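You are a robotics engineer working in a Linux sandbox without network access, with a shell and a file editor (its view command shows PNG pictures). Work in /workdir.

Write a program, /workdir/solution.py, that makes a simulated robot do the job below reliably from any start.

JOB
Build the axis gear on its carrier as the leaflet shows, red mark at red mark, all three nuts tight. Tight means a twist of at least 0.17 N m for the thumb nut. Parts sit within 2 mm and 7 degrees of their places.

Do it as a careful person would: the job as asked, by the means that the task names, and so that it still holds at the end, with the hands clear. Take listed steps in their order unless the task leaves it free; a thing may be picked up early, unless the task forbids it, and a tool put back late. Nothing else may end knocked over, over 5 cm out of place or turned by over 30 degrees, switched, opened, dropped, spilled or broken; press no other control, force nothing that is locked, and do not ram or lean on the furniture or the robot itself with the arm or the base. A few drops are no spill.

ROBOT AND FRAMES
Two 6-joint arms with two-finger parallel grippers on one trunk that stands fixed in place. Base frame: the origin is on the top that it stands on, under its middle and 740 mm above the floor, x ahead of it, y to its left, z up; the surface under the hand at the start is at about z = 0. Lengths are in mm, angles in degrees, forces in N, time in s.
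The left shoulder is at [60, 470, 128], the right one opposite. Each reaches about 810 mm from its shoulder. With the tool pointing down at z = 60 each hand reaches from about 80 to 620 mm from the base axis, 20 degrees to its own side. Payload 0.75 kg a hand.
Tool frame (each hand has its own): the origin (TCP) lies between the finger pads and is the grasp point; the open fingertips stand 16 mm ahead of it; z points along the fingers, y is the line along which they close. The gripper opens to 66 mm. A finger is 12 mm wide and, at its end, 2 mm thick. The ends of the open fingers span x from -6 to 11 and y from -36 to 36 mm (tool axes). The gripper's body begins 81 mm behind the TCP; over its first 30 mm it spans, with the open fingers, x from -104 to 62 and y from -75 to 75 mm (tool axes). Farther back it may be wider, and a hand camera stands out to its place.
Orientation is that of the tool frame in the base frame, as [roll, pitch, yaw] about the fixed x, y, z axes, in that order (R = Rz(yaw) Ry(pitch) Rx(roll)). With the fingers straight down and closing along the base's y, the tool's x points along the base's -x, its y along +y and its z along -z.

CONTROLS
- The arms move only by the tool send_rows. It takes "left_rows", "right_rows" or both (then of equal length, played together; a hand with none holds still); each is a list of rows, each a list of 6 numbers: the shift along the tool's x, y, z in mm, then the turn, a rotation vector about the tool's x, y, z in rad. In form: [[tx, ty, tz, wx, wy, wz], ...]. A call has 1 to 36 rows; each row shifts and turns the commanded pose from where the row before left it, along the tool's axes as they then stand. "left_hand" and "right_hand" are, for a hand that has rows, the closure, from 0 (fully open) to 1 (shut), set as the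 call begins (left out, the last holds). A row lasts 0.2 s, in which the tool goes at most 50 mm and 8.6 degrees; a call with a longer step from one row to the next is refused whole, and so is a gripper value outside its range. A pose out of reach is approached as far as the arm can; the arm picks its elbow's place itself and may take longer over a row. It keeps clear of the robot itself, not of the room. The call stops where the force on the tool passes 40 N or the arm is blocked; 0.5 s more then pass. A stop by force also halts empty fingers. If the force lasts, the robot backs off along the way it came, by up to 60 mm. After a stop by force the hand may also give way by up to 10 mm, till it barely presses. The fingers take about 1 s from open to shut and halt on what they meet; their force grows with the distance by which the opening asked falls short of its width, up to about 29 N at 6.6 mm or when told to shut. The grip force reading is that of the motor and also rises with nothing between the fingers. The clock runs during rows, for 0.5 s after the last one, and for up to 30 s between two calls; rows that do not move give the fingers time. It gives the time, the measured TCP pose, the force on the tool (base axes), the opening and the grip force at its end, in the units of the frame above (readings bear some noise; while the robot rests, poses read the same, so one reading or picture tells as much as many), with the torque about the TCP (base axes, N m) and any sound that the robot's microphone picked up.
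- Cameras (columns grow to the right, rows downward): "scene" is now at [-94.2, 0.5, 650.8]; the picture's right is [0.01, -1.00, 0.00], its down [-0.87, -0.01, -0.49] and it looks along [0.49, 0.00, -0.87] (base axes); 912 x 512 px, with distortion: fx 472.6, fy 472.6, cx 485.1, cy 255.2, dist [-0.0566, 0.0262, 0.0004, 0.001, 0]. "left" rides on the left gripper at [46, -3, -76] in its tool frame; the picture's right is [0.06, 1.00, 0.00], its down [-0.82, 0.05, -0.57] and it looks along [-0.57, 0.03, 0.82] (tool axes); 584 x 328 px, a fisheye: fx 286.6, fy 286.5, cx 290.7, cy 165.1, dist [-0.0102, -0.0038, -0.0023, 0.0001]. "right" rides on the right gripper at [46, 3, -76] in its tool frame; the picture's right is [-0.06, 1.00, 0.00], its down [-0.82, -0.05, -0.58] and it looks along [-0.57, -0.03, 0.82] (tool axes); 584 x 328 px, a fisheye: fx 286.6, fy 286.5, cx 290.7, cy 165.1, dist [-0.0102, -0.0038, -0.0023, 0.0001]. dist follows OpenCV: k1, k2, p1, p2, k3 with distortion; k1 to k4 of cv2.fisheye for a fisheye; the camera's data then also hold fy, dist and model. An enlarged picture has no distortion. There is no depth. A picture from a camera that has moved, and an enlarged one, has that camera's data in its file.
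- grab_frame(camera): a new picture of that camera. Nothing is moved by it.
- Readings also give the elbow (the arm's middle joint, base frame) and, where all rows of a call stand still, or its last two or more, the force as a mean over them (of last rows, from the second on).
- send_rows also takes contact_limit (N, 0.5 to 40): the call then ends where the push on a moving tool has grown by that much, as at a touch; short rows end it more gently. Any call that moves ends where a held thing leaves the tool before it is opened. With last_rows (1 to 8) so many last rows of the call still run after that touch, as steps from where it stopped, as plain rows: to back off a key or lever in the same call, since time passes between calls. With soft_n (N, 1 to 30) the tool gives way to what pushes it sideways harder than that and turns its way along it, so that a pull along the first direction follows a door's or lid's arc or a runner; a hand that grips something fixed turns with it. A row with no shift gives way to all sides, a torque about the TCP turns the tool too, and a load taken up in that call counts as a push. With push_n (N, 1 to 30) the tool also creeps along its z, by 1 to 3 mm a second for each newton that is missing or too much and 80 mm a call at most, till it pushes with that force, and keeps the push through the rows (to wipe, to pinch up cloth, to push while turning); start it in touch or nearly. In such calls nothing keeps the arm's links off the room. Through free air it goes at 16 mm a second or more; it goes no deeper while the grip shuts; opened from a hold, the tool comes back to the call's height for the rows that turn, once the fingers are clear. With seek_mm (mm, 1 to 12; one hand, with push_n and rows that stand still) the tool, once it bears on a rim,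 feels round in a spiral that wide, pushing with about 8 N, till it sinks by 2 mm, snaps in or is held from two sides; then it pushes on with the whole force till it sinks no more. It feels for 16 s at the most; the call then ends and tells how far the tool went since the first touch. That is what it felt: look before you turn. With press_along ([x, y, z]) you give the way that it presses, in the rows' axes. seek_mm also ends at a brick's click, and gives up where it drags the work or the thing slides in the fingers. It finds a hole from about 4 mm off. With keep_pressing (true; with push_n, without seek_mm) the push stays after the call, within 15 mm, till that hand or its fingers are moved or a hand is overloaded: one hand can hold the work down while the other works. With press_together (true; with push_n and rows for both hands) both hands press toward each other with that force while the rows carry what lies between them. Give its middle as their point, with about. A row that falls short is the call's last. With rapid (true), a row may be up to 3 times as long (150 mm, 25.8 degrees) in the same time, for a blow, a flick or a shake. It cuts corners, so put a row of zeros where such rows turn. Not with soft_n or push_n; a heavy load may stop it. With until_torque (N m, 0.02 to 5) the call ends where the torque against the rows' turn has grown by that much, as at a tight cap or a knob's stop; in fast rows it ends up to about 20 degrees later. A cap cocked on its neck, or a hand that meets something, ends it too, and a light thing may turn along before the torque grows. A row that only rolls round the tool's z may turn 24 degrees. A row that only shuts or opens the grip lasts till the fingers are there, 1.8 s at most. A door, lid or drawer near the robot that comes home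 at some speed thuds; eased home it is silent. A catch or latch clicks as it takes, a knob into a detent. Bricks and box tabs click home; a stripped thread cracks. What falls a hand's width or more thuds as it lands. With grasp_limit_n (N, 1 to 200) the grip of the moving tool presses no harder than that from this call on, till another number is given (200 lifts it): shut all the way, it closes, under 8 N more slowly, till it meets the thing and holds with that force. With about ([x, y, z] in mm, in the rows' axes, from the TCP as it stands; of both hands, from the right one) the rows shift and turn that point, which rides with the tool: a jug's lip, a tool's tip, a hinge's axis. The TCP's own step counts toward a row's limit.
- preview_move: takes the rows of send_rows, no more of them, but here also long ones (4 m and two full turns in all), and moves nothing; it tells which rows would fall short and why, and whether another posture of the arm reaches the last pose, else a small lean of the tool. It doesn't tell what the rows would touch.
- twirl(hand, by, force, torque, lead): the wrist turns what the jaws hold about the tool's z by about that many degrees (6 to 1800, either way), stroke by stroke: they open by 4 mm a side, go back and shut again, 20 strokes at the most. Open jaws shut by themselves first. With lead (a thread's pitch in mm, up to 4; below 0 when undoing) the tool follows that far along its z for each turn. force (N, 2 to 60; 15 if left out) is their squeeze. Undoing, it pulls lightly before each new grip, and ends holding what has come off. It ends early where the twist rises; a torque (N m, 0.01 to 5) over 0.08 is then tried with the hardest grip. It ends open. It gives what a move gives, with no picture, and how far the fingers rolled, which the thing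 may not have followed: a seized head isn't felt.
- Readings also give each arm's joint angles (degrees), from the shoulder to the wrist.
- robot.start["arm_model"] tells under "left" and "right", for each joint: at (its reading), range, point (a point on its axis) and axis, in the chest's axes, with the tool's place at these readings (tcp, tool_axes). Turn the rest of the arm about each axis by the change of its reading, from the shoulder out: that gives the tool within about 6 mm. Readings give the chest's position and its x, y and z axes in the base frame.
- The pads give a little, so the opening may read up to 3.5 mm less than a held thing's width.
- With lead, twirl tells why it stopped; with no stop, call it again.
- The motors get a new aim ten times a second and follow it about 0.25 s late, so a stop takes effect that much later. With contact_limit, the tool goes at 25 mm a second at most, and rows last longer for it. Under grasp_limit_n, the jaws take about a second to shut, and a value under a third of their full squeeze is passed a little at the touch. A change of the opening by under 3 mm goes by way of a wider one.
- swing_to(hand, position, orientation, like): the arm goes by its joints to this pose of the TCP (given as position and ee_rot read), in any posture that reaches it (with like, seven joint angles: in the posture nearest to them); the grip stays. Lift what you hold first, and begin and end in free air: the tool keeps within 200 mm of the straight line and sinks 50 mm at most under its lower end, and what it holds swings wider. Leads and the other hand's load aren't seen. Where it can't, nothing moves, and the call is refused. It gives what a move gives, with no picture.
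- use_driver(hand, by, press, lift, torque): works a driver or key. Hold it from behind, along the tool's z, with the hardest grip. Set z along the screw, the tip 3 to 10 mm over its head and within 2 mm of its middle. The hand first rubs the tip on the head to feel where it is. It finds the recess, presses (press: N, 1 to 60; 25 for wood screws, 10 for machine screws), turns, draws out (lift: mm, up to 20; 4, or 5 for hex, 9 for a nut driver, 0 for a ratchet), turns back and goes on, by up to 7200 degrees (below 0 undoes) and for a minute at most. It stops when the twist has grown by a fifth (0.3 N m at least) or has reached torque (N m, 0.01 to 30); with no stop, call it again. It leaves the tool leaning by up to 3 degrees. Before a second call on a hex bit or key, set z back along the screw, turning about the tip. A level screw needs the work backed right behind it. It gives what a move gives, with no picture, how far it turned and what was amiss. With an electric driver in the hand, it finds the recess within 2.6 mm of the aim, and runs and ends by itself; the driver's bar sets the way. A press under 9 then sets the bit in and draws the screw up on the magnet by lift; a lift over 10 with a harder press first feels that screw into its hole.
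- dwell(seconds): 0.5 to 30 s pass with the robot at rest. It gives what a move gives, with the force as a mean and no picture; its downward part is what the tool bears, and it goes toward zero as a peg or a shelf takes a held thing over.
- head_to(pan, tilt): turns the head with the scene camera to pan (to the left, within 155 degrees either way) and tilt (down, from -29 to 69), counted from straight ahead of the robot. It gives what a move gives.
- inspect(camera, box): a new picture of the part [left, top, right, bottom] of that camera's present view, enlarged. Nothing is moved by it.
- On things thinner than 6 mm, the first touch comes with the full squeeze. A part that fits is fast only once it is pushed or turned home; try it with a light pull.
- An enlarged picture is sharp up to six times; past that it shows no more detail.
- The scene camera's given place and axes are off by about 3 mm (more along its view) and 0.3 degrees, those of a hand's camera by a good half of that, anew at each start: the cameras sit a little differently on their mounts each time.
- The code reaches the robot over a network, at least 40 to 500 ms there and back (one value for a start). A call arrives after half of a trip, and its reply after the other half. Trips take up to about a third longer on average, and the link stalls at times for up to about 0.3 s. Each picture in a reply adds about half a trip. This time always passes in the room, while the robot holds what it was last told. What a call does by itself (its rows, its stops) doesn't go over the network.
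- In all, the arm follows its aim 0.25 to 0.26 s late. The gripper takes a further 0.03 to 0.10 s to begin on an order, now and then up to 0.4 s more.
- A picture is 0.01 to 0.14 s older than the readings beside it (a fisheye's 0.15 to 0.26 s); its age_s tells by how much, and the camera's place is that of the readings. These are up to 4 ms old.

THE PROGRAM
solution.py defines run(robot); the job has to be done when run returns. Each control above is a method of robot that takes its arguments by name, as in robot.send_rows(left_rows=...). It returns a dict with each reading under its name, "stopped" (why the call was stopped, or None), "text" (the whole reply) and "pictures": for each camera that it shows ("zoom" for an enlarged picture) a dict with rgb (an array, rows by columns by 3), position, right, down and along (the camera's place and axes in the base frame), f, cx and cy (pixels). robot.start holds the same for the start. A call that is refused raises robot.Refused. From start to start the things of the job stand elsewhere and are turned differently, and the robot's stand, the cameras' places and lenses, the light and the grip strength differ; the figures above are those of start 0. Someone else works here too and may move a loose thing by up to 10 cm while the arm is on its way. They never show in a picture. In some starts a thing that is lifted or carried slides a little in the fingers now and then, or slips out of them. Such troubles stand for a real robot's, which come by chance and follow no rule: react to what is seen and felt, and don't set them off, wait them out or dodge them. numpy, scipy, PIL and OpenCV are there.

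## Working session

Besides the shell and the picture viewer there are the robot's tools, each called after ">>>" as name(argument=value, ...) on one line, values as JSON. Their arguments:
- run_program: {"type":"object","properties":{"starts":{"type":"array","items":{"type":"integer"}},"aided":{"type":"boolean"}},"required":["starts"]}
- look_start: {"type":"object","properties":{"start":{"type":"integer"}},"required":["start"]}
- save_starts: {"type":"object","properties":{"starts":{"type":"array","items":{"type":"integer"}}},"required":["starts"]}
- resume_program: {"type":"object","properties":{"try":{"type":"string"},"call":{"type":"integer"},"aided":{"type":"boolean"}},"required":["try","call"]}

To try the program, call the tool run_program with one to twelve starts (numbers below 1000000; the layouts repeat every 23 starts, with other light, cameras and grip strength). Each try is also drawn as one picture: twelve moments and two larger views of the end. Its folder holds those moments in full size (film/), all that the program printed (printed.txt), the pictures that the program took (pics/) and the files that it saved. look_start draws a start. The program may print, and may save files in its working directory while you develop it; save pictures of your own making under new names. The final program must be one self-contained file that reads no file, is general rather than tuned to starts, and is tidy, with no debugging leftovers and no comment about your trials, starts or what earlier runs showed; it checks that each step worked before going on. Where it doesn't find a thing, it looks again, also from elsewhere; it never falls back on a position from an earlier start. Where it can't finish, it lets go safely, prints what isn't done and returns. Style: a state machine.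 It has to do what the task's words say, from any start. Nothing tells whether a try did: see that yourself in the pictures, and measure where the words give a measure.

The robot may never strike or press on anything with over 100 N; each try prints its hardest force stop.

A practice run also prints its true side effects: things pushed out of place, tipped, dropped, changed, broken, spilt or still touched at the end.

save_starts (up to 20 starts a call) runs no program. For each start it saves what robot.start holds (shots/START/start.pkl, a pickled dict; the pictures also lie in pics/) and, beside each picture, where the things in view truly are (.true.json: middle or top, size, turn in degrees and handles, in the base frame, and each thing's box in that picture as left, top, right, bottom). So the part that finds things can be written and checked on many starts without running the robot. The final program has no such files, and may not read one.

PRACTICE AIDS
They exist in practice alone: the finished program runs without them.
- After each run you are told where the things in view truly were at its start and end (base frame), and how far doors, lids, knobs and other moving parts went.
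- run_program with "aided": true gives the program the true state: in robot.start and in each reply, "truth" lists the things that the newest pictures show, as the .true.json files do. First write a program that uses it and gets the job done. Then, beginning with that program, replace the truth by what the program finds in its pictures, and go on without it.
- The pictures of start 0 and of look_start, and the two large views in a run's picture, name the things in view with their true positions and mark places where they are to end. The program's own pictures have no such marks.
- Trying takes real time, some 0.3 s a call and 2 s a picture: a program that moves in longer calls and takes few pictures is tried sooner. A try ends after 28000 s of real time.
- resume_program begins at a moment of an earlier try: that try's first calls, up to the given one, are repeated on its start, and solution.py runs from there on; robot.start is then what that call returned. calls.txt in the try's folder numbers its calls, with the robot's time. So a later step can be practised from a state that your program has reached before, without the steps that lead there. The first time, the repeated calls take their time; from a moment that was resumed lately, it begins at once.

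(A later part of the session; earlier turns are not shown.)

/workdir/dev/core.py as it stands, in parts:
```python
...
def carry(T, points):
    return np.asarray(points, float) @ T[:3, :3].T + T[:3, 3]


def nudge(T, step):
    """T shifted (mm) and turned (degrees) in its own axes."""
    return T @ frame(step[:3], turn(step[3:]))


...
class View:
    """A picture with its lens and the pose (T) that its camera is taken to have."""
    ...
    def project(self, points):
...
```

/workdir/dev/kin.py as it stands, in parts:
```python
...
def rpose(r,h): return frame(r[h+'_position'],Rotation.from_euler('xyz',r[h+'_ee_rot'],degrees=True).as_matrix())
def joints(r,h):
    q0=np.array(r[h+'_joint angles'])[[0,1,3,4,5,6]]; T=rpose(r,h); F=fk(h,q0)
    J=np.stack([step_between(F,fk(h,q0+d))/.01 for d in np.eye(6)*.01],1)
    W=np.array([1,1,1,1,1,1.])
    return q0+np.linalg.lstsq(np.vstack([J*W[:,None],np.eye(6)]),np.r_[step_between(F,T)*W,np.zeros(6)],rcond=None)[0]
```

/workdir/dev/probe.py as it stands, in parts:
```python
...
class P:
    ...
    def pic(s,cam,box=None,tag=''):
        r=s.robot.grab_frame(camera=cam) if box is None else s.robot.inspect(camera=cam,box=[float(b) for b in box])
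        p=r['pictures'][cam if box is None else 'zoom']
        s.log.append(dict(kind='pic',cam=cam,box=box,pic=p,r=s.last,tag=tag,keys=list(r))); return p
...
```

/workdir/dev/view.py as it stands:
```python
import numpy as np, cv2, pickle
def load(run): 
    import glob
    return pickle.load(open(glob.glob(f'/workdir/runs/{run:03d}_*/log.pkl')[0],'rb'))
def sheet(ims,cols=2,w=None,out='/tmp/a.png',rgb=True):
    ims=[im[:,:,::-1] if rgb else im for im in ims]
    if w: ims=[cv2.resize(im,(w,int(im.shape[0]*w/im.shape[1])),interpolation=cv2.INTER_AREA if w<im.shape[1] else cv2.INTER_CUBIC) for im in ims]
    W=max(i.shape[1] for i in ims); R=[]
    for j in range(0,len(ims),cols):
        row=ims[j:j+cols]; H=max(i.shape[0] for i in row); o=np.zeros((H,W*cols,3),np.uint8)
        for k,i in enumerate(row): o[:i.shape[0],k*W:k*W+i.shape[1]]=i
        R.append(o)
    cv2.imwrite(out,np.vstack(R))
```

View /tmp/a.png

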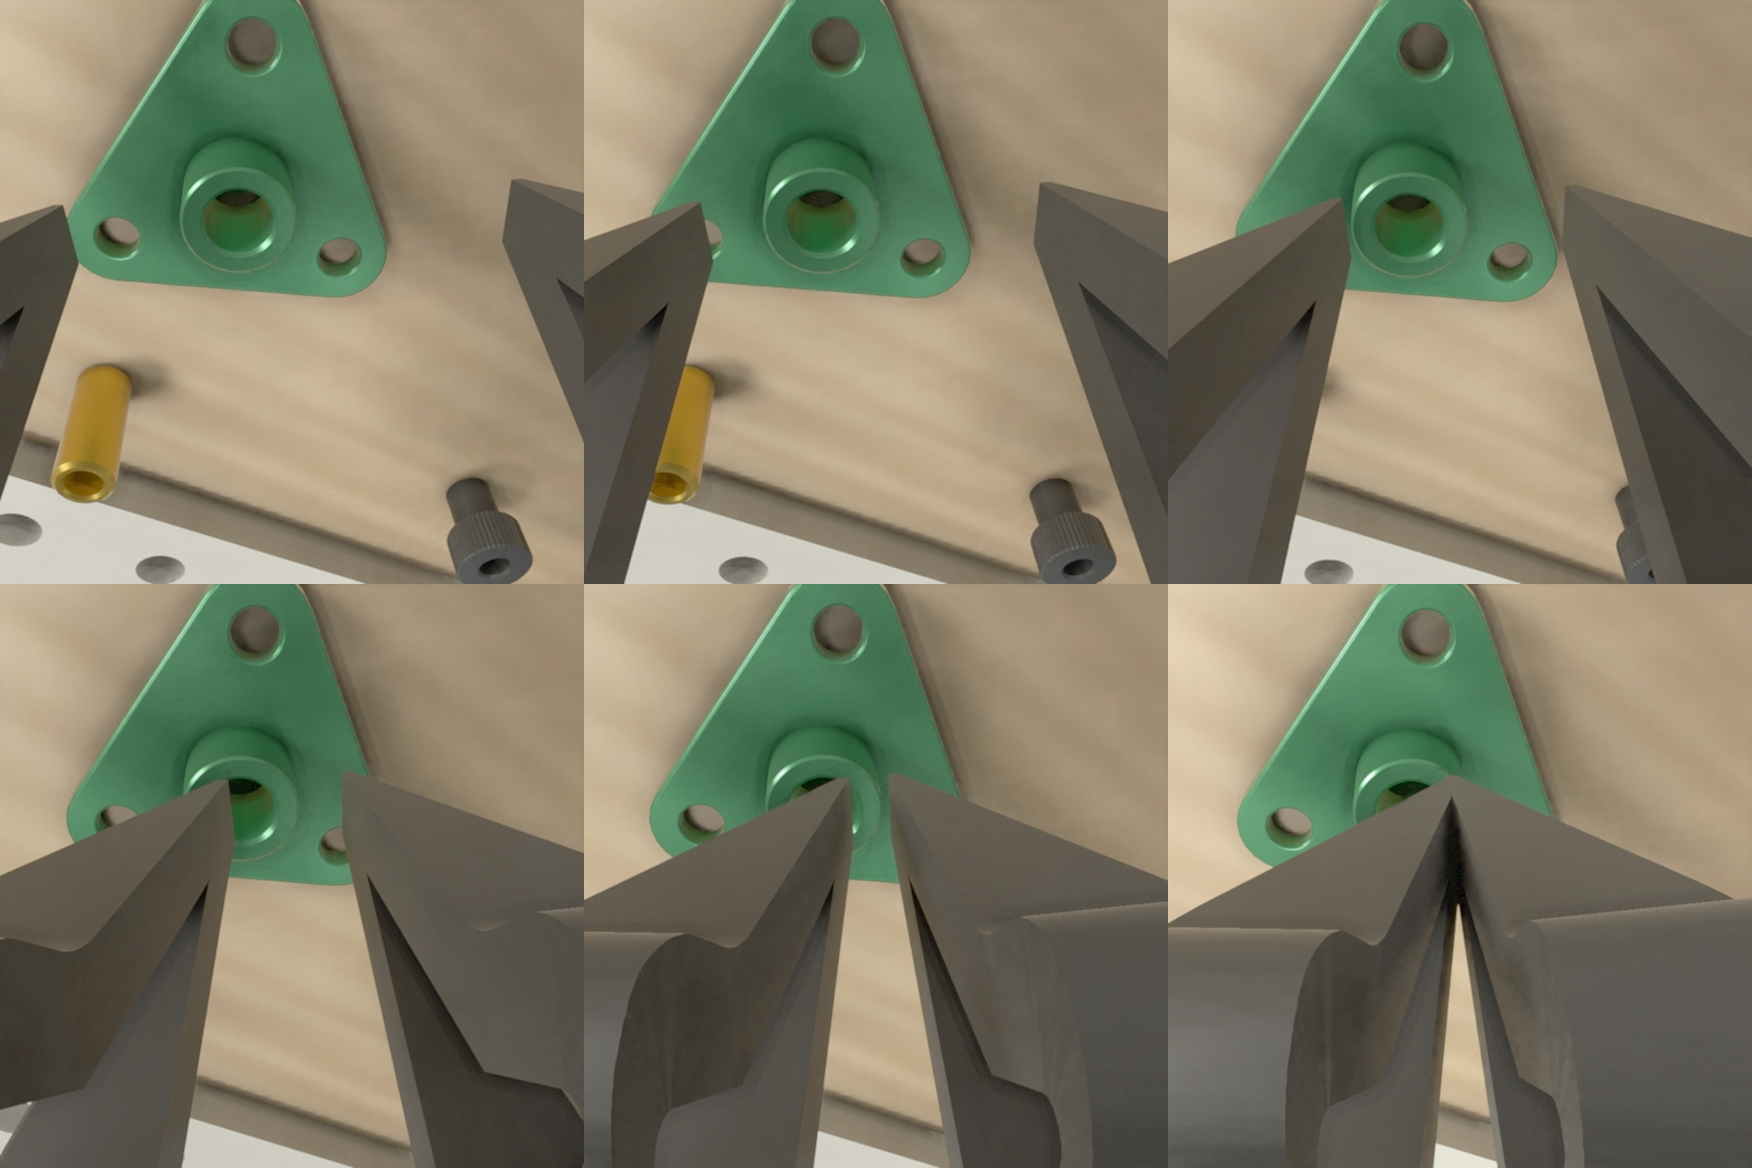

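```bash
cd /workdir/dev; cat > t5.py <<'EOF'
from view import *; from kin import *
from scipy.optimize import least_squares
np.set_printoptions(suppress=True,precision=2)
L=load(8); P=[l for l in L if l['kind']=='pic']
Z=[p for p in P if p['tag']=='fingz']; s=L[0]['r']
C=inv(rpose(s,'right'))@View(s['pictures']['right']).T; print(C)
v=View(Z[0]['pic']); v.T=nudge(C,[0.14,-0.85,-2.12,-0.27,0.16,0.11]); W=[p['r']['right_grip_width'] for p in Z]
def tri(name,sg,obs):
    r=least_squares(lambda X:np.ravel([v.project(X+[0,sg*W[k]/2,0])-u for k,u in obs.items()]),np.zeros(3)); print(name,r.x,np.abs(r.fun).max())
tri('L front',-1,{0:(63,206),1:(116,203),2:(173,200),3:(229,196),4:(268,194)})
tri('L back',-1,{0:(78,262),1:(130,260),2:(184,256),3:(234,252),4:(269,250)})
tri('L apex',-1,{0:(24,305),1:(85,302),2:(148,298),3:(209,297),4:(249,296)})
tri('L knee',-1,{3:(75,366),4:(151,362),5:(210,360)})
tri('R front',1,{0:(512,180),1:(457,183),2:(398,186),3:(343,189)})
tri('R back',1,{0:(503,240),1:(450,243),2:(396,246),3:(343,248)})
tri('R apex',1,{0:(558,277),1:(495,281),2:(430,285),3:(367,289)})
tri('R knee',1,{3:(487,346),4:(406,349),5:(345,352)})
# side views with grid
S=[p for p in P if p['tag']=='side']
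dq=np.array([0.59,-0.05,0.07,-2.31,2.24,-1.06])
ims=[]
for k,plane in ((1,0),(3,1)):
    p=S[k]; w=View(p['pic']); q=joints(p['r'],'right'); T=fk('right',q+dq); T[:3,3]+=[4.4,4.3,-1.2]
    im=cv2.resize(((w.rgb/255.)**.5*255).astype(np.uint8),None,fx=2,fy=2,interpolation=cv2.INTER_CUBIC)
    off=0 if plane==0 else (16.5 if (inv(T)@np.r_[w.T[:3,3],1])[1]>0 else -16.5)
    print(inv(T)@np.r_[w.T[:3,3],1])
    def pt(a,z): return tuple(((w.project(carry(T,[off,a,z] if plane==0 else [a,off,z]))+.5)*2).astype(int))
    for z in range(-140,21,10): cv2.line(im,pt(-80,z),pt(80,z),(255,255,0) if z%50 else (255,0,0),1)
    for a in range(-80,81,10): cv2.line(im,pt(a,-140),pt(a,20),(255,255,0) if a%50 else (255,0,0),1); cv2.putText(im,str(a),pt(a,28),0,.5,(0,0,255),2)
    ims.append(im[:,380:1400])
sheet(ims,2)
EOF
python3 t5.py
```

```text
[[ -0.06  -0.82  -0.57  46.78]
 [  1.    -0.05  -0.03   2.71]
 [ -0.    -0.57   0.82 -76.11]
 [  0.     0.     0.     1.  ]]
L front [ 9.69  0.93 13.31] 1.2625041693980847
L back [-0.47  0.47 15.06] 1.2552420368960497
L apex [ 2.7  -1.54 -2.48] 2.0552501199454127
L knee [ 23.24  -3.69 -43.57] 8.22689107952931
R front [ 9.29  0.4  14.41] 0.35559772414666213
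R back [-0.5   0.33 14.59] 0.9973737137217995
R apex [ 3.11  2.21 -3.22] 0.9782662328419178
R knee [ 23.86   5.39 -44.36] 8.217817440367924
[458.56  35.36  42.72   1.  ]
[  36.97 -458.6    42.      1.  ]
```

View /tmp/a.png

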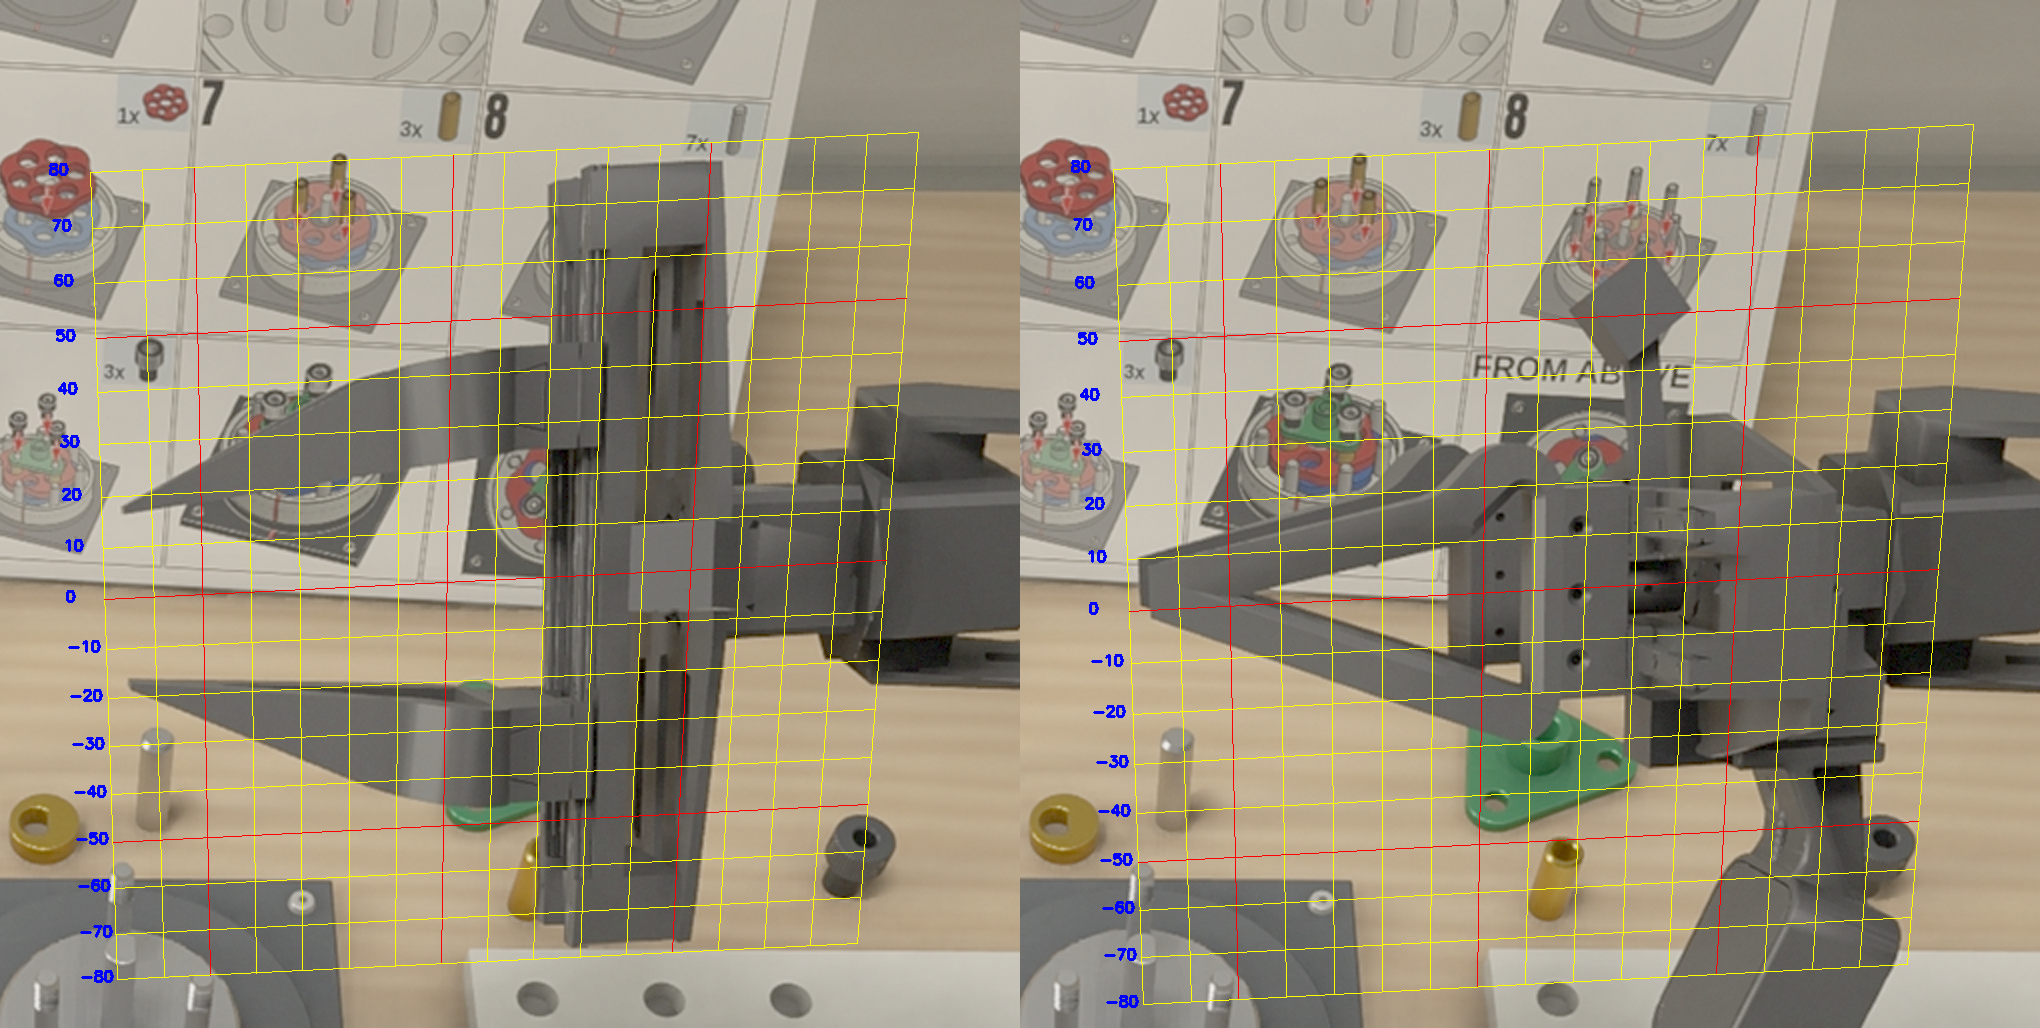

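```bash
cd /workdir; ls -la . dev runs; cat dev/core.py
```

```text
.:
total 36
drwxr-xr-x  7 agent agent 4096 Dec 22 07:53 .
drwxr-xr-x 22 root  root  4096 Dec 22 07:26 ..
drwxr-xr-x  3 agent agent 4096 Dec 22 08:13 dev
drwxr-xr-x  2 agent agent 4096 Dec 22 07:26 pics
drwxr-xr-x  8 agent agent 4096 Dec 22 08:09 runs
drwxr-xr-x 27 agent agent 4096 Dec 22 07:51 shots
-rw-r--r--  1 agent agent 2227 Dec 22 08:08 solution.py
drwxr-xr-x  3 agent agent 4096 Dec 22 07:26 start0

dev:
total 68
drwxr-xr-x 3 agent agent  4096 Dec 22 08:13 .
drwxr-xr-x 7 agent agent  4096 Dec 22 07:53 ..
drwxr-xr-x 2 agent agent  4096 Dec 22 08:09 __pycache__
-rw-r--r-- 1 agent agent  1331 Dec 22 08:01 bundle.py
-rw-r--r-- 1 agent agent 12383 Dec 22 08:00 core.py
-rw-r--r-- 1 agent agent  1287 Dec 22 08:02 kin.py
-rw-r--r-- 1 agent agent  1038 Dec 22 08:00 m0.py
-rw-r--r-- 1 agent agent  2672 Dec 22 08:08 probe.py
-rw-r--r-- 1 agent agent   528 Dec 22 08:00 t1.py
-rw-r--r-- 1 agent agent   891 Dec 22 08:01 t2.py
-rw-r--r-- 1 agent agent  1811 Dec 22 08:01 t3.py
-rw-r--r-- 1 agent agent   822 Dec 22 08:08 t4.py
-rw-r--r-- 1 agent agent  1982 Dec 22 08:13 t5.py
-rw-r--r-- 1 agent agent   701 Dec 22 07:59 view.py

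runs:
total 32
drwxr-xr-x 8 agent agent 4096 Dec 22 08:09 .
drwxr-xr-x 7 agent agent 4096 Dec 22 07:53 ..
drwxr-xr-x 4 agent agent 4096 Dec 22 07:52 003_start4
drwxr-xr-x 4 agent agent 4096 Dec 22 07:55 004_start4
drwxr-xr-x 4 agent agent 4096 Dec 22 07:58 005_start0
drwxr-xr-x 4 agent agent 4096 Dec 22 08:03 006_start0
drwxr-xr-x 4 agent agent 4096 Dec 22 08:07 007_start0
drwxr-xr-x 4 agent agent 4096 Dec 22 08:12 008_start0
import numpy as np
import cv2
from scipy.spatial.transform import Rotation

UP = np.array([0.0, 0.0, 1.0])


# ---------------------------------------------------------------- geometry

def turn(vector):
    """Rotation matrix of a rotation vector given in degrees."""
    return cv2.Rodrigues(np.radians(np.asarray(vector, float)))[0]


def turn_of(matrix):
    """Rotation vector, in degrees, of a rotation matrix."""
    return np.degrees(Rotation.from_matrix(matrix[:3, :3]).as_rotvec())


def frame(place=(0, 0, 0), axes=None, yaw=0.0):
    T = np.eye(4)
    T[:3, :3] = turn([0, 0, yaw]) if axes is None else axes
    T[:3, 3] = place
    return T


def inv(T):
    return frame(-T[:3, :3].T @ T[:3, 3], T[:3, :3].T)


def carry(T, points):
    return np.asarray(points, float) @ T[:3, :3].T + T[:3, 3]


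def nudge(T, step):
    """T shifted (mm) and turned (degrees) in its own axes."""
    return T @ frame(step[:3], turn(step[3:]))


def step_between(A, B):
    D = inv(A) @ B
    return np.r_[D[:3, 3], turn_of(D)]


def norm(v):
    return np.linalg.norm(v, axis=-1)


def unit(v):
    v = np.asarray(v, float)
    return v / np.maximum(norm(v), 1e-12)[..., None]


def wrap(angle, period=360.0):
    return (angle + period / 2) % period - period / 2


def heading(angle):
    return np.array([np.cos(np.radians(angle)), np.sin(np.radians(angle)), 0.0])


def bearing(v):
    return float(np.degrees(np.arctan2(v[1], v[0])))


def yaw_of(T):
    return bearing([T[0, 0] + T[1, 1], T[1, 0] - T[0, 1]])


def lean_of(T):
    return float(np.degrees(np.arccos(np.clip(T[2, 2], -1, 1))))


# ---------------------------------------------------------------- shapes

def circle(radius, centre=(0, 0), count=96):
    a = (np.arange(count) + 0.5) * 2 * np.pi / count
    return np.c_[np.cos(a), np.sin(a)] * radius + np.asarray(centre)[:2]


def resample(outline, spacing, least=16):
    """Evenly spaced points of a closed outline, with their tangents."""
    closed = np.vstack([outline, outline[:1]])
    s = np.r_[0, np.cumsum(norm(np.diff(closed, axis=0)))]
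    count = max(least, int(s[-1] / spacing))
    at = (np.arange(count) + 0.5) * s[-1] / count

    def point(t):
        return np.c_[np.interp(t % s[-1], s, closed[:, 0]), np.interp(t % s[-1], s, closed[:, 1])]
    return point(at), unit(point(at + 0.4) - point(at - 0.4))


class Shape:
    """A body made of upright slabs, with the edges that a camera can see on it."""
    CELL = 0.25

    def __init__(self, spacing):
        self.spacing = spacing
        self.points, self.tangents, self.names = np.zeros((0, 3)), np.zeros((0, 3)), []
        self.walls, self.slabs = [], []

    def edge(self, outline, z, name=''):
        p, t = resample(outline, self.spacing)
        self.points = np.vstack([self.points, np.c_[p, np.full(len(p), z)]])
        self.tangents = np.vstack([self.tangents, np.c_[t, np.zeros(len(p))]])
        self.names += [name] * len(p)

    def wall(self, outline, z0, z1, name=''):
        count = max(2, int((z1 - z0) / self.spacing))
        p, t = resample(outline, 0.5, 64)
        self.walls.append((p, np.c_[t[:, 1], -t[:, 0]], z0 + (np.arange(count) + 0.5) * (z1 - z0) / count, name))

    def slab(self, outline, z0, z1, holes=()):
        low, high = outline.min(0) - 1, outline.max(0) + 1
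        mask = np.zeros(np.ceil((high - low) / self.CELL).astype(int)[::-1] + 1, np.uint8)
        for loop, value in [(outline, 1)] + [(hole, 0) for hole in holes]:
            cv2.fillPoly(mask, [np.round((loop - low) / self.CELL * 16).astype(np.int32)], value, shift=4)
        mask = cv2.erode(mask, cv2.getStructuringElement(cv2.MORPH_ELLIPSE, (5, 5)))
        self.slabs.append((np.r_[low, z0 + 0.3], np.r_[high, z1 - 0.3], mask.astype(bool)))

    def edges(self, eye):
        """Points and directions of the edges and of the outline as seen from eye."""
        points, tangents, names, normals = [self.points], [self.tangents], list(self.names), [np.cross(self.tangents, UP)]
        for p, n, heights, name in self.walls:
            facing = ((eye[:2] - p) * n).sum(1) > 0
            for i in np.flatnonzero(facing != np.roll(facing, 1)):
                points.append(np.c_[np.tile((p[i] + p[i - 1]) / 2, (len(heights), 1)), heights])
                tangents.append(np.tile(UP, (len(heights), 1)))
                names += [name] * len(heights)
                normals.append(np.tile(np.r_[n[i], 0], (len(heights), 1)))
        self.last = np.array(names), np.vstack(normals)
        return np.vstack(points), np.vstack(tangents)

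    def hides(self, points, eye):
        """Which of the points lie behind this body."""
        hidden = np.zeros(len(points), bool)
        ray = eye - points
        ray[np.abs(ray) < 1e-9] = 1e-9
        for low, high, mask in self.slabs:
            a, b = (low - points) / ray, (high - points) / ray
            enter = np.maximum(np.minimum(a, b).max(1), 0)
            leave = np.minimum(np.maximum(a, b).min(1), 1)
            k = np.flatnonzero((enter < leave) & ~hidden)
            if len(k):
                t = enter[k, None] + (leave - enter)[k, None] * np.linspace(0, 1, 16)
                cell = np.round((points[k, None, :2] + t[..., None] * ray[k, None, :2] - low[:2]) / self.CELL).astype(int)
                hidden[k] = mask[cell[..., 1], cell[..., 0]].any(1)
        return hidden


# ---------------------------------------------------------------- pictures

class View:
    """A picture with its lens and the pose (T) that its camera is taken to have."""

    def __init__(self, picture):
        self.rgb = np.ascontiguousarray(picture['rgb'])
        self.tone = np.sqrt(self.rgb.astype(np.float32) + 6) * 16
        self.size = np.array(self.rgb.shape[1::-1])
        self.focal = np.array([picture['f'], picture.get('fy', picture['f'])], float)
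        self.centre = np.array([picture['cx'], picture['cy']], float)
        self.model, self.dist = picture.get('model'), picture.get('dist')
        axes = np.array([picture['right'], picture['down'], picture['along']], float).T
        self.T = frame(picture['position'], Rotation.from_matrix(axes).as_matrix())
        self.covers = []

    def project(self, points):
        p = carry(inv(self.T), points)
        if self.model == 'fisheye':
            r = np.maximum(norm(p[..., :2]), 1e-9)
            a = np.arctan2(r, p[..., 2])
            xy = p[..., :2] * (a * np.polyval(np.r_[self.dist[::-1], 1], a * a) / r)[..., None]
        else:
            xy = p[..., :2] / np.maximum(p[..., 2:], 1e-3)
            if self.model is not None:
                k1, k2, p1, p2, k3 = self.dist
                x, y = xy[..., 0], xy[..., 1]
                r = x * x + y * y
                xy = np.stack([x * k + 2 * p1 * x * y + p2 * (r + 2 * x * x),
                               y * k + p1 * (r + 2 * y * y) + 2 * p2 * x * y], -1)
        return xy * self.focal + self.centre

    def inside(self, pixels, margin=3):
        ok = ((pixels > margin) & (pixels < self.size - 1 - margin)).all(-1)
        if self.model == 'fisheye':
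            ok &= norm((pixels - self.centre) / self.focal) < 0.98
        return ok

    def sample(self, pixels, image=None):
        pixels = pixels.astype(np.float32)
        flat = pixels.reshape(len(pixels), -1, 2)
        image = self.tone if image is None else image
        out = cv2.remap(image, flat[..., 0], flat[..., 1], cv2.INTER_LINEAR, borderMode=cv2.BORDER_REPLICATE)
        return out.reshape(pixels.shape[:-1] + image.shape[2:])

    def visible_edges(self, bodies, T, others=()):
        """Edge points and directions, in the frame T, of bodies (shape, pose in T) that nothing hides."""
        placed = [(shape, T @ pose) for shape, pose in bodies]
        eye = self.T[:3, 3]
        points, tangents, names, normals = [], [], [], []
        for shape, pose in placed:
            p, t = shape.edges(carry(inv(pose), eye))
            points.append(carry(pose, p))
            tangents.append(t @ pose[:3, :3].T)
            names.append(shape.last[0])
            normals.append(shape.last[1] @ pose[:3, :3].T)
        points, tangents = np.vstack(points), np.vstack(tangents)
        keep = np.flatnonzero(self.inside(self.project(points)))
        for shape, pose in placed + list(others) + [(shape, self.T @ pose) for shape, pose in self.covers]:
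            back = inv(pose)
            keep = keep[~shape.hides(carry(back, points[keep]), carry(back, eye))]
        self.last = np.concatenate(names)[keep], np.vstack(normals)[keep] @ T[:3, :3]
        return carry(inv(T), points[keep]), tangents[keep] @ T[:3, :3]

    def across(self, points, tangents):
        """Pixels of edge points and the picture's directions along and across them."""
        pixels = self.project(points)
        along = unit(self.project(points + 0.05 * tangents) - pixels)
        return pixels, along, along[:, ::-1] * [1, -1]

    def profiles(self, points, tangents, reach):
        """Edge strength on a line across each edge point, for whole pixels from -reach to reach."""
        pixels, along, normal = self.across(points, tangents)
        s = np.arange(-reach - 2, reach + 3)
        grid = (pixels[:, None, None] + normal[:, None, None] * s[:, None, None]
                + along[:, None, None] * np.array([-2, -1, 0, 1, 2])[:, None])
        line = self.sample(grid).mean(2)
        slope = (2 * (line[:, 3:-1] - line[:, 1:-3]) + line[:, 4:] - line[:, :-4]) / 8
        return pixels, normal, norm(slope)


EDGE = 3.0


def nearest_edges(strength, width):
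    """For each profile the offset and the clearness of its best peak near the middle."""
    reach = strength.shape[1] // 2
    a, b, c = strength[:, :-2], strength[:, 1:-1], strength[:, 2:]
    s = np.arange(1 - reach, reach)
    clear = b * b / (b * b + EDGE ** 2) * ((b >= a) & (b > c))
    best = (clear * b ** 0.3 * np.exp(-0.5 * (s / width[:, None]) ** 2)).argmax(1)
    k = np.arange(len(best))
    a, b, c = a[k, best], b[k, best], c[k, best]
    return s[best] + np.clip(0.5 * (a - c) / np.minimum(a - 2 * b + c, -1e-6), -0.5, 0.5), clear[k, best]


class Fit:
    """The pose T of some bodies that lays their edges on those of the views."""

    def __init__(self, views, bodies, start, spread, others=(), widths=(2.0, 1.0, 0.5, 0.25), prior=None):
        T, prior = start, start if prior is None else prior
        hold = np.diag(1 / np.maximum(np.asarray(spread, float), 1e-3) ** 2)
        self.T, self.share, self.count, self.info = T, 0.0, 0, hold
        for width in widths:
            seen = [(view, *view.visible_edges(bodies, T, others)) for view in views]
            seen = [item for item in seen if len(item[1]) > 3]
            if not seen:
                return
            for _ in range(3):
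                J, r, clear, tolerance = map(np.concatenate, zip(*(self.match(*item, T, width) for item in seen)))
                step, offset = np.zeros(6), step_between(prior, T)
                for _ in range(4):
                    agree = clear / (1 + ((r - J @ step) / tolerance) ** 2) ** 2
                    w = agree / (2 * tolerance) ** 2
                    self.info = J.T @ (J * w[:, None]) + hold
                    step = np.linalg.solve(self.info, J.T @ (w * r) - hold @ offset)
                T = nudge(T, step)
        self.T, self.share, self.count = T, float(agree.mean()), len(agree)

    @staticmethod
    def match(view, points, tangents, T, width):
        world = carry(T, points)
        scale = view.focal[0] / norm(world - view.T[:3, 3])
        width = np.maximum(width * scale, 1.0)
        pixels, normal, strength = view.profiles(world, tangents @ T[:3, :3].T, int(2 * width.max()) + 2)
        offset, clear = nearest_edges(strength, width)
        J = np.stack([((view.project(carry(nudge(T, d), points)) - pixels) * normal).sum(1) / 0.01
                      for d in np.eye(6) * 0.01], 1)
        return J, offset, clear, width * 0.8


def draw(view, bodies, T, others=(), zoom=1, img=None, colour=(0, 255, 0)):
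    img = cv2.resize(view.rgb, None, fx=zoom, fy=zoom, interpolation=cv2.INTER_CUBIC) if img is None else img
    p, _ = view.visible_edges(bodies, T, others)
    for u in (view.project(carry(T, p)) + 0.5) * zoom - 0.5:
        cv2.circle(img, tuple(np.round(u * 16).astype(int)), 12, colour, -1, cv2.LINE_AA, 4)
    return img
```

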